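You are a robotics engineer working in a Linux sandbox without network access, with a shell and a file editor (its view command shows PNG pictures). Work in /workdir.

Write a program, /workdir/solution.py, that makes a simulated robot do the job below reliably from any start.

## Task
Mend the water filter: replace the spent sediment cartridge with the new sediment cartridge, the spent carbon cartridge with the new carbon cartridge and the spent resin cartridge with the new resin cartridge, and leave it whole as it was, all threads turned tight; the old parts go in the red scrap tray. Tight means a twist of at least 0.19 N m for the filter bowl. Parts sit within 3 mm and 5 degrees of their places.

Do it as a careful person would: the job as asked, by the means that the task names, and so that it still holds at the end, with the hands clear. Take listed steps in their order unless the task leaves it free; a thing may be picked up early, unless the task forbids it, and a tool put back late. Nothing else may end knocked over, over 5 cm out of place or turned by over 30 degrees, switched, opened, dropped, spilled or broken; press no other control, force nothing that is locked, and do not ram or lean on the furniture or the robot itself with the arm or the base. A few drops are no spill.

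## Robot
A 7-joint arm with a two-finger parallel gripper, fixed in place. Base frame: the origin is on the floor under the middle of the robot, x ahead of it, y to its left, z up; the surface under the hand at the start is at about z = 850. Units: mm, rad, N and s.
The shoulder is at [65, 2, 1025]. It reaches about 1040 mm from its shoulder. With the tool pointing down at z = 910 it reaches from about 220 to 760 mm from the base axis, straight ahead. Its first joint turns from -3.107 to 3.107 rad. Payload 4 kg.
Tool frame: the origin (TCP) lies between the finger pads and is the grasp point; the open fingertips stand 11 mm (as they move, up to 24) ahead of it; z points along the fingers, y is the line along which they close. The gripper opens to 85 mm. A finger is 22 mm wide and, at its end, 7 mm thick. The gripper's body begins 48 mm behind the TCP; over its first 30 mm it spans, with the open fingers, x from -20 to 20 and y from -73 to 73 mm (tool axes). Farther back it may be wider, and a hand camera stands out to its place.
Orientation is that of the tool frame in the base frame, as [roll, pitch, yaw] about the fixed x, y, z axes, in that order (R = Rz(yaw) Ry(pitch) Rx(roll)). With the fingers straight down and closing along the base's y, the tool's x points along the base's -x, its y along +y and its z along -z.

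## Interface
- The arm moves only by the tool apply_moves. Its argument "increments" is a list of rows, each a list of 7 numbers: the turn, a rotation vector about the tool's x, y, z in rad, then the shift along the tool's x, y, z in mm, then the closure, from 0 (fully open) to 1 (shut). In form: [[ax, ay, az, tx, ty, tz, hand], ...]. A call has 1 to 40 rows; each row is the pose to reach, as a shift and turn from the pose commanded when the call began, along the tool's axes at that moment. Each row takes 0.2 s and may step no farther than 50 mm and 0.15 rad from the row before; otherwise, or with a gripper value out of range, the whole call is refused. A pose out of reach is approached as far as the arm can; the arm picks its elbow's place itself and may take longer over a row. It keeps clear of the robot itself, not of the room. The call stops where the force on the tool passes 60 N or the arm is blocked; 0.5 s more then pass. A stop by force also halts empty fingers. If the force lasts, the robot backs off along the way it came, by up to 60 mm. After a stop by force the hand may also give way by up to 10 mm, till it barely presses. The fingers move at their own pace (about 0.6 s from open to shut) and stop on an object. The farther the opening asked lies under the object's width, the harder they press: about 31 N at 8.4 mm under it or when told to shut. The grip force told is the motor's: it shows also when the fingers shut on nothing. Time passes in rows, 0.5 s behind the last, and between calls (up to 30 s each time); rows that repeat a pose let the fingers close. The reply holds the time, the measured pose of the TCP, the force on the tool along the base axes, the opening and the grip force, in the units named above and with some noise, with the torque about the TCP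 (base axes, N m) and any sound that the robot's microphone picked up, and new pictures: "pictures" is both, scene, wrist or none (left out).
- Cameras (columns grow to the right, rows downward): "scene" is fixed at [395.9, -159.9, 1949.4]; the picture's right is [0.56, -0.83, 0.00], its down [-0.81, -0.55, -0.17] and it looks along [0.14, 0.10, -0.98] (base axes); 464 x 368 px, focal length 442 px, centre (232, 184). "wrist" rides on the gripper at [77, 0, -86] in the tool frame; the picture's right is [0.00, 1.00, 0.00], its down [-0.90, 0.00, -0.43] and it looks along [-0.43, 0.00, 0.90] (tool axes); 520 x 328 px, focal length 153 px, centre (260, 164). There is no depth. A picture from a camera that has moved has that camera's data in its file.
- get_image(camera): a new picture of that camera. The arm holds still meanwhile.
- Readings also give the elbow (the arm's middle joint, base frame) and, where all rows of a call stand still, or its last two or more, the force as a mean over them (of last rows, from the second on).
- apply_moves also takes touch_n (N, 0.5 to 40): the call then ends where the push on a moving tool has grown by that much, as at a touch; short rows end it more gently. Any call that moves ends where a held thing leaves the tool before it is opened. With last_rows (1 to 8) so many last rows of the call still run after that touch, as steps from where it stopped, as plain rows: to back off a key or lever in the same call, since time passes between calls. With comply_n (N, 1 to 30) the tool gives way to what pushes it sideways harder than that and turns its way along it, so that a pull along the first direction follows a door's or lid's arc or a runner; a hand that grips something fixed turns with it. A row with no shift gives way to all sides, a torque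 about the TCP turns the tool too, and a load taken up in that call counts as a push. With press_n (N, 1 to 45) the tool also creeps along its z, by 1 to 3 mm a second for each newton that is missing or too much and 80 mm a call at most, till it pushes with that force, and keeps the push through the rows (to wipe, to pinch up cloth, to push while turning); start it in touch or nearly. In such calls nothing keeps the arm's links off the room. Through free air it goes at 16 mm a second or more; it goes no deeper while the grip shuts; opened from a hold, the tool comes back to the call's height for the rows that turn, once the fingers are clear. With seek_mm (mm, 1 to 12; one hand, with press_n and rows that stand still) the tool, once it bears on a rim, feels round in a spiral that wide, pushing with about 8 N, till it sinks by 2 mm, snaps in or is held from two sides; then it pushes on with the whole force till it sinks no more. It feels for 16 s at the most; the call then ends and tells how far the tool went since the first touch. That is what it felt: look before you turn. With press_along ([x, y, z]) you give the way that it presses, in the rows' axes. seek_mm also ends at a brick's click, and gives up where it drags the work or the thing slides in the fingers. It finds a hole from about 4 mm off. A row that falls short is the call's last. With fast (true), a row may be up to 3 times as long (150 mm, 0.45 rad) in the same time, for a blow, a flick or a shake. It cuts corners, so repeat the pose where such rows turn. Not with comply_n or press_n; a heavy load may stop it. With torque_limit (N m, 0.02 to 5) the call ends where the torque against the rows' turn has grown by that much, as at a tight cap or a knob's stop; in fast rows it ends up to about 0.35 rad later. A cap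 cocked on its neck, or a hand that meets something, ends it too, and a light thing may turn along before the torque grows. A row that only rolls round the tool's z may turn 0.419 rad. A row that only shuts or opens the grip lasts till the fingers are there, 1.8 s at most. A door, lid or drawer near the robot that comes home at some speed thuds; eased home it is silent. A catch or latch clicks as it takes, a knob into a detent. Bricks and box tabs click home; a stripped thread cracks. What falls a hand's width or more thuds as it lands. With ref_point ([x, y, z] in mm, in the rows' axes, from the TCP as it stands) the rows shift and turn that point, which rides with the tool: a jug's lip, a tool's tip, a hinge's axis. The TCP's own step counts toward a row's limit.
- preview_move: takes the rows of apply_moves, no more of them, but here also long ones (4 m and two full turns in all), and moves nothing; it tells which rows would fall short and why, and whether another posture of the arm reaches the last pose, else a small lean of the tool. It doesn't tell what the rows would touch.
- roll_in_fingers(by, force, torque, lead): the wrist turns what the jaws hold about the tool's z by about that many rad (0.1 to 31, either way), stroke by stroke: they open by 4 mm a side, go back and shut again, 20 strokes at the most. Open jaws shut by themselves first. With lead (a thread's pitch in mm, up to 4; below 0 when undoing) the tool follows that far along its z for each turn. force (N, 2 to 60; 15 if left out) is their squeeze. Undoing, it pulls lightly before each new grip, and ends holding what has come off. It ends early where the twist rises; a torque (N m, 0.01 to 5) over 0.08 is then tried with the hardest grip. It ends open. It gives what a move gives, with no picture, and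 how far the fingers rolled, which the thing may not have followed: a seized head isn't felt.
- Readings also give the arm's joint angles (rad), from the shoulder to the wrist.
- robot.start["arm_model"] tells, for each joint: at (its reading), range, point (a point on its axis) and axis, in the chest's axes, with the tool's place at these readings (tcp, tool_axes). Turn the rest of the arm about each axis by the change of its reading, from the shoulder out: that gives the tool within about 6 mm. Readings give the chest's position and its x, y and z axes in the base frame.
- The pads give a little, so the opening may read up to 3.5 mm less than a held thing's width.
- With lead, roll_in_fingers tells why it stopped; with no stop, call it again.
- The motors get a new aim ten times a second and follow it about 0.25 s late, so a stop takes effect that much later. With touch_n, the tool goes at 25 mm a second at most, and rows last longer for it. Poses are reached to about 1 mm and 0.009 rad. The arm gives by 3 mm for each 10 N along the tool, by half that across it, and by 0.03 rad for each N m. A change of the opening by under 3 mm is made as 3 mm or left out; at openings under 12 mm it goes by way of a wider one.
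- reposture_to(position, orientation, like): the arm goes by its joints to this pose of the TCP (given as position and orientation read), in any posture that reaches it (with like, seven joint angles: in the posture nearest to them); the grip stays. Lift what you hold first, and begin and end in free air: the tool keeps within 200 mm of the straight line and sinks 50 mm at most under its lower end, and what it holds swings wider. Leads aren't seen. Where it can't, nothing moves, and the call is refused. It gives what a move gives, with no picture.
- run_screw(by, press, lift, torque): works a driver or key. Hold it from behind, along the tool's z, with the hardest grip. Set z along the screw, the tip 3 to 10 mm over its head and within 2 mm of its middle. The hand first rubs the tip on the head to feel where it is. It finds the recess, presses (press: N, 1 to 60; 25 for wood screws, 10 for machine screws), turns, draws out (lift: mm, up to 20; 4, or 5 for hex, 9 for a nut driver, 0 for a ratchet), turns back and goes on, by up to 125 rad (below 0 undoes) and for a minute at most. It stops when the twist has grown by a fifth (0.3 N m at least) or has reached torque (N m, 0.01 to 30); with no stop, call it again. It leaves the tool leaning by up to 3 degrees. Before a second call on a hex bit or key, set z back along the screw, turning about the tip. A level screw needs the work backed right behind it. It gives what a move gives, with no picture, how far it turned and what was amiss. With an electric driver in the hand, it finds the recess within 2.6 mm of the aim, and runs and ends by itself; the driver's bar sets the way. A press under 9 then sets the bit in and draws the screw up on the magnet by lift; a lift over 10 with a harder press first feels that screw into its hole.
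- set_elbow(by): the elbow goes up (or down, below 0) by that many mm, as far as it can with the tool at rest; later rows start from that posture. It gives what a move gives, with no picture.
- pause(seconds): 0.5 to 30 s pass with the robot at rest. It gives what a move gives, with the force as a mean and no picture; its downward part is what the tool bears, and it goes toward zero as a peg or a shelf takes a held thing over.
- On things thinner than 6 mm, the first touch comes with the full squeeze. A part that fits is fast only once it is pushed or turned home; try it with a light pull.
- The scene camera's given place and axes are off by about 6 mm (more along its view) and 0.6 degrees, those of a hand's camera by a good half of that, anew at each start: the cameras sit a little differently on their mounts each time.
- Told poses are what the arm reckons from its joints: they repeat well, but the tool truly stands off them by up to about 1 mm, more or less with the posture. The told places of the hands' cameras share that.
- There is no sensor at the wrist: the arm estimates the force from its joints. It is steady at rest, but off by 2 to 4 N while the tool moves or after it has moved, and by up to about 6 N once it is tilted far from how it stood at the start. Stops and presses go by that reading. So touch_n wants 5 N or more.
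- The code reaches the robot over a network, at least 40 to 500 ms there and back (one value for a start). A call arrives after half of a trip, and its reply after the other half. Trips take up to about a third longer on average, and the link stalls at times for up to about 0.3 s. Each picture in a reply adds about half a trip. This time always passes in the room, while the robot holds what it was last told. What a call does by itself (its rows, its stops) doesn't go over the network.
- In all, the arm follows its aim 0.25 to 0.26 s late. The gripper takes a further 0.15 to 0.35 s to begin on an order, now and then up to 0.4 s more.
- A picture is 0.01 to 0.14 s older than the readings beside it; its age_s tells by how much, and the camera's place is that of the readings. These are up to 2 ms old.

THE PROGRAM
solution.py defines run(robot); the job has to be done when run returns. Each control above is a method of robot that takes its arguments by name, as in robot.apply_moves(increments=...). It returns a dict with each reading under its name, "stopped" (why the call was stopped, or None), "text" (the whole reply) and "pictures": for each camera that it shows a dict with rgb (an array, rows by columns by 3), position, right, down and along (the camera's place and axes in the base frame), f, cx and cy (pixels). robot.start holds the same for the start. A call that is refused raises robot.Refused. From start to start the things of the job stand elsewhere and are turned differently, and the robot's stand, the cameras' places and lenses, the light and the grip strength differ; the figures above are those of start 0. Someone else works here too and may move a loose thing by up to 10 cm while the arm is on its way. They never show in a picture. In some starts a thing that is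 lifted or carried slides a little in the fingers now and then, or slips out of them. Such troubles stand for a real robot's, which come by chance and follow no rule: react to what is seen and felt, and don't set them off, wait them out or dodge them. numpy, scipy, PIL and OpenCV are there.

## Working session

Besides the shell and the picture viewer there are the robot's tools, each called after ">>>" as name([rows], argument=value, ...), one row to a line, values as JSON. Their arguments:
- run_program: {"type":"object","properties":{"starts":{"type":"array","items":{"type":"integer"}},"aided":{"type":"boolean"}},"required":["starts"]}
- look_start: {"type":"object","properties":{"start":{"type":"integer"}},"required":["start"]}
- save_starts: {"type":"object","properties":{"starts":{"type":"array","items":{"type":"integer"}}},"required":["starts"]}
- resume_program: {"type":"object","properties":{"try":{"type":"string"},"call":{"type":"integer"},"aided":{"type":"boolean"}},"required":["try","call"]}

Start 0 reads:
clock: 0.0
position: [375.7, 31.2, 1178.0]
orientation: [3.138, 0.002, 3.141]
contact_force: [0.1, 0.2, -0.1]
moment: [-0.05, 0.04, -0.01]
opening: 85.0
finger_force: 0.1
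joint angles: [2.009, -0.492, 1.203, 1.45, 0.473, 1.845, 2.429]
elbow: [150.8, -170.8, 1399.1]
chest position: [0.0, -0.1, 1024.7]
chest axes: [[1.0, 0.0004, 0.0], [-0.0004, 1.0, 0.0], [0.0, 0.0, 1.0]]
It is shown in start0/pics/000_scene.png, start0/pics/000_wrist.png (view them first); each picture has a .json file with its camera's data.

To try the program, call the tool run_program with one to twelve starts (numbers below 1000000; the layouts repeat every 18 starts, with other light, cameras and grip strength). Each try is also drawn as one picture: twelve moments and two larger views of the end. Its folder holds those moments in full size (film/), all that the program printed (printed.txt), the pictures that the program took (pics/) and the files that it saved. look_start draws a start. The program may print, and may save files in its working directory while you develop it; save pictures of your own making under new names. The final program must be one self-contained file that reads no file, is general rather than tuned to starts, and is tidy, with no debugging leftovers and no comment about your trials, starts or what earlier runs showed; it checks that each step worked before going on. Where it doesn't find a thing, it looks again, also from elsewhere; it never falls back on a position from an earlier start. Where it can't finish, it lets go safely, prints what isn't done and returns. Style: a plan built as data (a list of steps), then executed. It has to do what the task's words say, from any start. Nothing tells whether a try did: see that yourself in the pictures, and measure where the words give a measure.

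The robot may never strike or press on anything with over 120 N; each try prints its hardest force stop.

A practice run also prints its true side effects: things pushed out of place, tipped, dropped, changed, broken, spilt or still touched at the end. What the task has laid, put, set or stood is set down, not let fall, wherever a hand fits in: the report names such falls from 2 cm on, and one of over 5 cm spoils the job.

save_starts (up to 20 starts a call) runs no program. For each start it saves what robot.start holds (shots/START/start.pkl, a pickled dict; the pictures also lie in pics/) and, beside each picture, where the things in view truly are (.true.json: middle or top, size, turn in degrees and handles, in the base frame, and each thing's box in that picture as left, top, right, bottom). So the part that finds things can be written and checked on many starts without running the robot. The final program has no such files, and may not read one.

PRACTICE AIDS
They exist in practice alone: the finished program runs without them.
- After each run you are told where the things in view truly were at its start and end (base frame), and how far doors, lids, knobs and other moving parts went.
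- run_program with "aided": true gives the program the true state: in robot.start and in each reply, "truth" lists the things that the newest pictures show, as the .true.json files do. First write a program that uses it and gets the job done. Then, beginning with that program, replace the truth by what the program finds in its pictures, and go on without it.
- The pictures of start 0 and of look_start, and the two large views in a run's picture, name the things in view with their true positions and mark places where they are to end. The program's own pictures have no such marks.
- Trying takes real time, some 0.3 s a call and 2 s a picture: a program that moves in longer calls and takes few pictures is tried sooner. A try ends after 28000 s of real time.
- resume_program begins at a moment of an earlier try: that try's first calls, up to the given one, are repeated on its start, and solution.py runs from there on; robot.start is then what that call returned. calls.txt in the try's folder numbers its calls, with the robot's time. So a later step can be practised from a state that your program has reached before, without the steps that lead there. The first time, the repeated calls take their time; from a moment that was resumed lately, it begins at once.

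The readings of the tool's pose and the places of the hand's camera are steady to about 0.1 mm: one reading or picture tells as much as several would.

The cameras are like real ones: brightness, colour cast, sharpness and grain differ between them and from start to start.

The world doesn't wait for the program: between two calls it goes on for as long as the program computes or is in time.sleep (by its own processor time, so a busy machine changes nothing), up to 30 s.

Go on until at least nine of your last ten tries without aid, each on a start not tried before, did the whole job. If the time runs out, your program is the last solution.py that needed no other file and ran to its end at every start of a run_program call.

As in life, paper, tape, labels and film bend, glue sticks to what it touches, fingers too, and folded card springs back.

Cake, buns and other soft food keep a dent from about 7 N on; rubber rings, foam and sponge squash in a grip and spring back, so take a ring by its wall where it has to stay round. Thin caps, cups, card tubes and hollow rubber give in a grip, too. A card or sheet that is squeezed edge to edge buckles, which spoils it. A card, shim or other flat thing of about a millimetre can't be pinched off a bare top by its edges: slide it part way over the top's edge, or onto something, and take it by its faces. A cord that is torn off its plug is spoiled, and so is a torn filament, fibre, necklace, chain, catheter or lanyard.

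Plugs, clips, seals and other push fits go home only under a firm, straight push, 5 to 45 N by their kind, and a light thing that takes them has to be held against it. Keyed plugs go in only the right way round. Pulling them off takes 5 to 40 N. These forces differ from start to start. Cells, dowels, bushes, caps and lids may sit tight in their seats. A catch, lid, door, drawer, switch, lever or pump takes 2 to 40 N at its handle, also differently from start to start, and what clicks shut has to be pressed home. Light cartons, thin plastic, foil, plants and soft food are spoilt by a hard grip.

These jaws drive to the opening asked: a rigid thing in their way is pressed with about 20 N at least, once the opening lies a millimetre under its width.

```bash
cd /workdir; ls -laR . | head -50; cat start0/pics/*.json; nproc; free -g; python3 -c "import cv2, scipy, numpy; print(cv2.__version__, scipy.__version__, numpy.__version__)"; pip list 2>/dev/null
```

```text
.:
total 16
drwxr-xr-x  4 agent agent 4096 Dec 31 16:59 .
drwxr-xr-x 22 root  root  4096 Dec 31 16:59 ..
drwxr-xr-x  2 agent agent 4096 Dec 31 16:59 pics
drwxr-xr-x  3 agent agent 4096 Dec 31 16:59 start0

./pics:
total 8
drwxr-xr-x 2 agent agent 4096 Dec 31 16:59 .
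drwxr-xr-x 4 agent agent 4096 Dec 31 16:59 ..

./start0:
total 12
drwxr-xr-x 3 agent agent 4096 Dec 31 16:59 .
drwxr-xr-x 4 agent agent 4096 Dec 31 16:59 ..
drwxr-xr-x 2 agent agent 4096 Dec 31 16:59 pics

./start0/pics:
total 560
drwxr-xr-x 2 agent agent   4096 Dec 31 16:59 .
drwxr-xr-x 3 agent agent   4096 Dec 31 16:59 ..
-rw-r--r-- 1 agent agent    197 Jan  1  1970 000_scene.json
-rw-r--r-- 1 agent agent 305414 Jan  1  1970 000_scene.png
-rw-r--r-- 1 agent agent    193 Jan  1  1970 000_wrist.json
-rw-r--r-- 1 agent agent 247332 Jan  1  1970 000_wrist.png
{"position": [395.9, -159.9, 1949.4], "right": [0.5612, -0.8277, 0.0], "down": [-0.8149, -0.5526, -0.1749], "along": [0.1447, 0.0981, -0.9846], "f": 442.0, "cx": 232.0, "cy": 184.0, "age_s": 0.049}{"position": [298.5, 30.9, 1263.3], "right": [-0.0002, 1.0, 0.0026], "down": [0.9022, -0.0009, 0.4311], "along": [0.4311, 0.0024, -0.9022], "f": 152.7, "cx": 260.0, "cy": 164.0, "age_s": 0.019}2
               total        used        free      shared  buff/cache   available
Mem:               3           0           3           0           0           3
Swap:              0           0           0
4.12.0 1.16.1 2.3.5
```

View /workdir/start0/pics/000_scene.png

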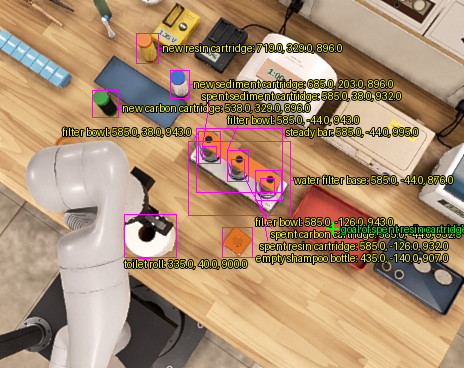

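View /workdir/start0/pics/000_wrist.png

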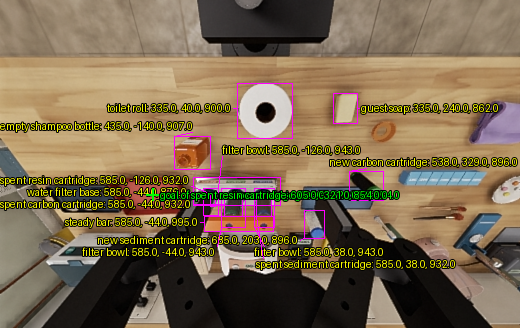

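>>> save_starts(starts=[0,1,2,3,4,5,6,7,8,9,10,11,12,13,14,15,16,17])

```text
shots/0: start.pkl, pics/000_scene.true.json, pics/000_wrist.true.json
shots/1: start.pkl, pics/000_scene.true.json, pics/000_wrist.true.json
shots/2: start.pkl, pics/000_scene.true.json, pics/000_wrist.true.json
shots/3: start.pkl, pics/000_scene.true.json, pics/000_wrist.true.json
shots/4: start.pkl, pics/000_scene.true.json, pics/000_wrist.true.json
shots/5: start.pkl, pics/000_scene.true.json, pics/000_wrist.true.json
shots/6: start.pkl, pics/000_scene.true.json, pics/000_wrist.true.json
shots/7: start.pkl, pics/000_scene.true.json, pics/000_wrist.true.json
shots/8: start.pkl, pics/000_scene.true.json, pics/000_wrist.true.json
shots/9: start.pkl, pics/000_scene.true.json, pics/000_wrist.true.json
shots/10: start.pkl, pics/000_scene.true.json, pics/000_wrist.true.json
shots/11: start.pkl, pics/000_scene.true.json, pics/000_wrist.true.json
shots/12: start.pkl, pics/000_scene.true.json, pics/000_wrist.true.json
shots/13: start.pkl, pics/000_scene.true.json, pics/000_wrist.true.json
shots/14: start.pkl, pics/000_scene.true.json, pics/000_wrist.true.json
shots/15: start.pkl, pics/000_scene.true.json, pics/000_wrist.true.json
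shots/16: start.pkl, pics/000_scene.true.json, pics/000_wrist.true.json
shots/17: start.pkl, pics/000_scene.true.json, pics/000_wrist.true.json
```

```bash
cd /workdir; ls shots/0 shots/0/pics; cat shots/0/pics/000_scene.true.json; echo; cat shots/0/pics/000_wrist.true.json; python3 -c "
import pickle
d=pickle.load(open('shots/0/start.pkl','rb'))
for k,v in d.items():
    if k!='pictures': print(k,':',v)
print({k:list(v) for k,v in d['pictures'].items()})
"
```

```text
shots/0:
pics
start.pkl

shots/0/pics:
000_scene.json
000_scene.png
000_scene.true.json
000_wrist.json
000_wrist.png
000_wrist.true.json
{"time_s": 0.0, "things": [{"name": "water filter base", "centre": [585.0, -44.0, 876.0], "size": [268.0, 92.0, 52.0], "yaw": -90.0, "tilt": 0, "foot_top_z": [850.0, 902.0], "box": [188, 141, 290, 215]}, {"name": "new sediment cartridge", "centre": [685.0, 203.0, 896.0], "size": [38.0, 38.0, 92.0], "yaw": -127.0, "tilt": 0, "foot_top_z": [850.0, 942.0], "box": [170, 70, 189, 98]}, {"name": "new carbon cartridge", "centre": [538.0, 329.0, 896.0], "size": [38.0, 38.0, 92.0], "yaw": -125.0, "tilt": 0, "foot_top_z": [850.0, 942.0], "box": [92, 90, 118, 117]}, {"name": "new resin cartridge", "centre": [719.0, 329.0, 896.0], "size": [38.0, 38.0, 92.0], "yaw": -13.0, "tilt": 0, "foot_top_z": [850.0, 942.0], "box": [136, 33, 158, 63]}, {"name": "steady bar", "centre": [585.0, -44.0, 995.0], "size": [208.0, 34.0, 16.0], "yaw": -90.0, "tilt": 0, "foot_top_z": [987.0, 1003.0], "box": [196, 128, 282, 192]}, {"name": "filter bowl", "centre": [585.0, 38.0, 943.0], "size": [56.0, 56.0, 113.0], "yaw": -90.0, "tilt": 0, "foot_top_z": [886.0, 999.0], "box": [198, 131, 220, 163]}, {"name": "filter bowl", "centre": [585.0, -44.0, 943.0], "size": [56.0, 56.0, 113.0], "yaw": -90.0, "tilt": 0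, "foot_top_z": [886.0, 999.0], "box": [227, 150, 248, 181]}, {"name": "filter bowl", "centre": [585.0, -126.0, 943.0], "size": [56.0, 56.0, 113.0], "yaw": -90.0, "tilt": 0, "foot_top_z": [886.0, 999.0], "box": [255, 170, 281, 200]}, {"name": "spent sediment cartridge", "centre": [585.0, 38.0, 932.0], "size": [38.0, 38.0, 92.0], "yaw": -90.0, "tilt": 0, "foot_top_z": [886.0, 978.0], "box": [202, 146, 216, 159]}, {"name": "spent carbon cartridge", "centre": [585.0, -44.0, 932.0], "size": [38.0, 38.0, 92.0], "yaw": -90.0, "tilt": 0, "foot_top_z": [886.0, 978.0], "box": [231, 159, 244, 177]}, {"name": "spent resin cartridge", "centre": [585.0, -126.0, 932.0], "size": [38.0, 38.0, 92.0], "yaw": -90.0, "tilt": 0, "foot_top_z": [886.0, 978.0], "box": [260, 178, 274, 195]}, {"name": "red scrap tray", "top": [605.0, -321.0, 854.0], "size": [196.0, 116.0], "yaw": -87.0}, {"name": "toilet roll", "centre": [335.0, 40.0, 900.0], "size": [105.0, 103.0, 100.0], "yaw": -77.0, "tilt": 0, "foot_top_z": [850.0, 950.0], "box": [124, 214, 176, 257]}, {"name": "empty shampoo bottle", "centre": [435.0, -140.0, 907.0], "size": [52.0, 52.0, 114.0], "yaw": -93.0, "tilt": 0, "foot_top_z": [850.0, 964.0], "box": [222, 227, 252, 257]}, {"name": "guest soap", "centre": [335.0, 240.0, 862.0], "size": [44.0, 68.0, 24.0], "yaw": -88.0, "tilt": 0, "foot_top_z": [850.0, 874.0]}]}
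{"time_s": 0.0, "things": [{"name": "water filter base", "centre": [585.0, -44.0, 876.0], "size": [268.0, 92.0, 52.0], "yaw": -90.0, "tilt": 0, "foot_top_z": [850.0, 902.0], "box": [193, 177, 280, 205]}, {"name": "new sediment cartridge", "centre": [685.0, 203.0, 896.0], "size": [38.0, 38.0, 92.0], "yaw": -127.0, "tilt": 0, "foot_top_z": [850.0, 942.0], "box": [304, 210, 324, 238]}, {"name": "new carbon cartridge", "centre": [538.0, 329.0, 896.0], "size": [38.0, 38.0, 92.0], "yaw": -125.0, "tilt": 0, "foot_top_z": [850.0, 942.0], "box": [349, 171, 383, 200]}, {"name": "new resin cartridge", "centre": [719.0, 329.0, 896.0], "size": [38.0, 38.0, 92.0], "yaw": -13.0, "tilt": 0, "foot_top_z": [850.0, 942.0]}, {"name": "steady bar", "centre": [585.0, -44.0, 995.0], "size": [208.0, 34.0, 16.0], "yaw": -90.0, "tilt": 0, "foot_top_z": [987.0, 1003.0], "box": [204, 216, 273, 231]}, {"name": "filter bowl", "centre": [585.0, 38.0, 943.0], "size": [56.0, 56.0, 113.0], "yaw": -90.0, "tilt": 0, "foot_top_z": [886.0, 999.0], "box": [254, 188, 274, 227]}, {"name": "filter bowl", "centre": [585.0, -44.0, 943.0], "size": [56.0, 56.0, 113.0], "yaw": -90.0, "tilt": 0, "foot_top_z": [886.0, 999.0], "box": [221, 188, 245, 227]}, {"name": "filter bowl", "centre": [585.0, -126.0, 943.0], "size": [56.0, 56.0, 113.0], "yaw": -90.0, "tilt": 0, "foot_top_z": [886.0, 999.0], "box": [203, 188, 218, 215]}, {"name": "spent sediment cartridge", "centre": [585.0, 38.0, 932.0], "size": [38.0, 38.0, 92.0], "yaw": -90.0, "tilt": 0, "foot_top_z": [886.0, 978.0], "box": [256, 193, 271, 216]}, {"name": "spent carbon cartridge", "centre": [585.0, -44.0, 932.0], "size": [38.0, 38.0, 92.0], "yaw": -90.0, "tilt": 0, "foot_top_z": [886.0, 978.0], "box": [224, 193, 242, 216]}, {"name": "spent resin cartridge", "centre":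 [585.0, -126.0, 932.0], "size": [38.0, 38.0, 92.0], "yaw": -90.0, "tilt": 0, "foot_top_z": [886.0, 978.0], "box": [210, 193, 215, 206]}, {"name": "red scrap tray", "top": [605.0, -321.0, 854.0], "size": [196.0, 116.0], "yaw": -87.0}, {"name": "toilet roll", "centre": [335.0, 40.0, 900.0], "size": [105.0, 103.0, 100.0], "yaw": -77.0, "tilt": 0, "foot_top_z": [850.0, 950.0], "box": [237, 83, 292, 138]}, {"name": "empty shampoo bottle", "centre": [435.0, -140.0, 907.0], "size": [52.0, 52.0, 114.0], "yaw": -93.0, "tilt": 0, "foot_top_z": [850.0, 964.0], "box": [174, 136, 210, 169]}, {"name": "guest soap", "centre": [335.0, 240.0, 862.0], "size": [44.0, 68.0, 24.0], "yaw": -88.0, "tilt": 0, "foot_top_z": [850.0, 874.0], "box": [333, 93, 357, 123]}]}stopped : None
text : clock: 0.0
position: [375.7, 31.2, 1178.0]
orientation: [3.138, 0.002, 3.141]
contact_force: [0.1, 0.2, -0.1]
moment: [-0.05, 0.04, -0.01]
opening: 85.0
finger_force: 0.1
joint angles: [2.009, -0.492, 1.203, 1.45, 0.473, 1.845, 2.429]
elbow: [150.8, -170.8, 1399.1]
chest position: [0.0, -0.1, 1024.7]
chest axes: [[1.0, 0.0004, 0.0], [-0.0004, 1.0, 0.0], [0.0, 0.0, 1.0]]
clock : 0.0
position : [375.7, 31.2, 1178.0]
orientation : [3.138, 0.002, 3.141]
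contact_force : [0.1, 0.2, -0.1]
moment : [-0.05, 0.04, -0.01]
opening : 85.0
finger_force : 0.1
joint angles : [2.009, -0.492, 1.203, 1.45, 0.473, 1.845, 2.429]
elbow : [150.8, -170.8, 1399.1]
chest position : [0.0, -0.1, 1024.7]
chest axes : [[1.0, 0.0004, 0.0], [-0.0004, 1.0, 0.0], [0.0, 0.0, 1.0]]
arm_model : {'at': [2.00818, -0.49166, 1.20166, 1.45107, 0.47368, 1.84551, 2.43037], 'range': [[-3.05433, 3.05433], [-2.19911, 2.19911], [-3.05433, 3.05433], [0.03491, 2.53073], [-3.05433, 3.05433], [-2.04204, 2.04204], [-3.05433, 3.05433]], 'point': [[60.0, 0.0, -128.4], [64.9, 2.3, 0.0], [112.7, -85.0, 185.5], [150.5, -171.2, 373.7], [298.1, -36.7, 433.7], [375.2, 29.8, 462.8], [375.3, 30.5, 295.3]], 'axis': [[0.0, 0.0, 1.0], [-0.9059, -0.4235, 0.0], [-0.2, 0.4277, -0.8815], [-0.675, 0.592, 0.4404], [-0.729, -0.6271, -0.2744], [-0.6525, 0.7578, 0.0019], [-0.0013, -0.0036, 1.0]], 'slides': [False, False, False, False, False, False, False], 'tcp': [375.5, 31.1, 153.3], 'tool_axes': [[-1.0, 0.0004, -0.0013], [0.0004, 1.0, 0.0036], [0.0013, 0.0036, -1.0]]}
{'scene': ['position', 'right', 'down', 'along', 'f', 'cx', 'cy', 'age_s', 'rgb'], 'wrist': ['position', 'right', 'down', 'along', 'f', 'cx', 'cy', 'age_s', 'rgb']}
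```

```bash
cd /workdir; mkdir -p v; cat > mont.py <<'E'
import sys
from PIL import Image
def mont(files,out,cols,scale=1,crop=None):
    ims=[Image.open(f).convert('RGB') for f in files]
    if crop: ims=[i.crop(crop) for i in ims]
    ims=[i.resize((int(i.width*scale),int(i.height*scale)),Image.LANCZOS) for i in ims]
    w=max(i.width for i in ims);h=max(i.height for i in ims)
    rows=(len(ims)+cols-1)//cols
    M=Image.new('RGB',(w*cols,h*rows))
    for k,i in enumerate(ims): M.paste(i,((k%cols)*w,(k//cols)*h))
    M.save(out)
if __name__=='__main__':
    mont(sys.argv[4:],sys.argv[1],int(sys.argv[2]),float(sys.argv[3]))
E
python3 mont.py v/a.png 1 3 shots/0/pics/000_scene.png; python3 mont.py v/b.png 1 3 shots/0/pics/000_wrist.png
python3 mont.py v/c.png 3 1.2 shots/{1,2,3,4,5,6,7,8,9}/pics/000_scene.png;python3 mont.py v/d.png 3 1.2 shots/{10,11,12,13,14,15,16,17}/pics/000_scene.png
python3 - <<'E'
import json,pickle
for s in range(18):
    t=json.load(open(f'shots/{s}/pics/000_scene.true.json'))['things']
    d=pickle.load(open(f'shots/{s}/start.pkl','rb'))
    print('---',s,d['position'],d['orientation'],d['chest position'],d['pictures']['scene']['position'],d['pictures']['scene']['f'],d['pictures']['wrist']['f'])
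    for x in t: print('   ',x['name'],x.get('centre',x.get('top')),x['size'],x['yaw'],x.get('tilt'))
E
```

```text
--- 0 [375.7, 31.2, 1178.0] [3.138, 0.002, 3.141] [0.0, -0.1, 1024.7] [ 395.9 -159.9 1949.4] 442.0 152.7
    water filter base [585.0, -44.0, 876.0] [268.0, 92.0, 52.0] -90.0 0
    new sediment cartridge [685.0, 203.0, 896.0] [38.0, 38.0, 92.0] -127.0 0
    new carbon cartridge [538.0, 329.0, 896.0] [38.0, 38.0, 92.0] -125.0 0
    new resin cartridge [719.0, 329.0, 896.0] [38.0, 38.0, 92.0] -13.0 0
    steady bar [585.0, -44.0, 995.0] [208.0, 34.0, 16.0] -90.0 0
    filter bowl [585.0, 38.0, 943.0] [56.0, 56.0, 113.0] -90.0 0
    filter bowl [585.0, -44.0, 943.0] [56.0, 56.0, 113.0] -90.0 0
    filter bowl [585.0, -126.0, 943.0] [56.0, 56.0, 113.0] -90.0 0
    spent sediment cartridge [585.0, 38.0, 932.0] [38.0, 38.0, 92.0] -90.0 0
    spent carbon cartridge [585.0, -44.0, 932.0] [38.0, 38.0, 92.0] -90.0 0
    spent resin cartridge [585.0, -126.0, 932.0] [38.0, 38.0, 92.0] -90.0 0
    red scrap tray [605.0, -321.0, 854.0] [196.0, 116.0] -87.0 None
    toilet roll [335.0, 40.0, 900.0] [105.0, 103.0, 100.0] -77.0 0
    empty shampoo bottle [435.0, -140.0, 907.0] [52.0, 52.0, 114.0] -93.0 0
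    guest soap [335.0, 240.0, 862.0] [44.0, 68.0, 24.0] -88.0 0
--- 1 [376.3, -20.5, 1136.5] [-3.14, 0.004, -3.14] [-0.1, 0.0, 1024.9] [ 848.1 -294.7 1884.5] 447.2 152.7
    water filter base [608.0, -132.0, 876.0] [268.0, 92.0, 52.0] -80.0 0
    new sediment cartridge [658.0, 72.0, 896.0] [38.0, 38.0, 92.0] 55.0 0
    new carbon cartridge [487.0, 180.0, 896.0] [38.0, 38.0, 92.0] -141.0 0
    new resin cartridge [665.0, 179.0, 896.0] [38.0, 38.0, 92.0] -61.0 0
    steady bar [608.0, -132.0, 995.0] [208.0, 34.0, 16.0] -80.0 0
    filter bowl [594.0, -51.0, 943.0] [56.0, 56.0, 113.0] -80.0 0
    filter bowl [608.0, -132.0, 943.0] [56.0, 56.0, 113.0] -80.0 0
    filter bowl [622.0, -212.0, 943.0] [56.0, 56.0, 113.0] -80.0 0
    spent sediment cartridge [594.0, -51.0, 932.0] [38.0, 38.0, 92.0] -80.0 0
    spent carbon cartridge [608.0, -132.0, 932.0] [38.0, 38.0, 92.0] -80.0 0
    spent resin cartridge [622.0, -212.0, 932.0] [38.0, 38.0, 92.0] -80.0 0
    red scrap tray [606.0, -406.0, 854.0] [196.0, 116.0] -76.0 None
    toilet roll [285.0, -60.0, 900.0] [105.0, 103.0, 100.0] -77.0 0
    empty shampoo bottle [385.0, -240.0, 907.0] [52.0, 52.0, 114.0] -93.0 0
    guest soap [285.0, 140.0, 862.0] [44.0, 68.0, 24.0] -88.0 0
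    amber shade [345.0, 260.0, 857.0] [58.0, 58.0, 14.0] -89.0 0
--- 2 [393.7, 238.0, 1136.0] [3.142, 0.0, -3.142] [0.1, -0.1, 1024.8] [ 286.5  -31.3 1950.9] 505.5 152.7
    water filter base [561.0, -98.0, 876.0] [268.0, 92.0, 52.0] -70.0 0
    new sediment cartridge [537.0, 139.0, 901.0] [38.0, 38.0, 92.0] 17.0 0
    new carbon cartridge [655.0, 129.0, 896.0] [38.0, 38.0, 92.0] -112.0 0
    new resin cartridge [506.0, 268.0, 901.0] [38.0, 38.0, 92.0] -139.0 0
    steady bar [561.0, -98.0, 995.0] [208.0, 34.0, 16.0] -70.0 0
    filter bowl [532.0, -21.0, 943.0] [56.0, 56.0, 113.0] -70.0 0
    filter bowl [561.0, -98.0, 943.0] [56.0, 56.0, 113.0] -70.0 0
    filter bowl [589.0, -175.0, 943.0] [56.0, 56.0, 113.0] -70.0 0
    spent sediment cartridge [532.0, -21.0, 932.0] [38.0, 38.0, 92.0] -70.0 0
    spent carbon cartridge [561.0, -98.0, 932.0] [38.0, 38.0, 92.0] -70.0 0
    spent resin cartridge [589.0, -175.0, 932.0] [38.0, 38.0, 92.0] -70.0 0
    red scrap tray [577.0, -379.0, 854.0] [196.0, 116.0] -82.0 None
    amber shade [345.0, 260.0, 857.0] [58.0, 58.0, 14.0] -89.0 0
    guest soap [285.0, 140.0, 862.0] [44.0, 68.0, 24.0] -88.0 0Traceback (most recent call last):
  File "<stdin>", line 6, in <module>
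KeyError: 'size'
```

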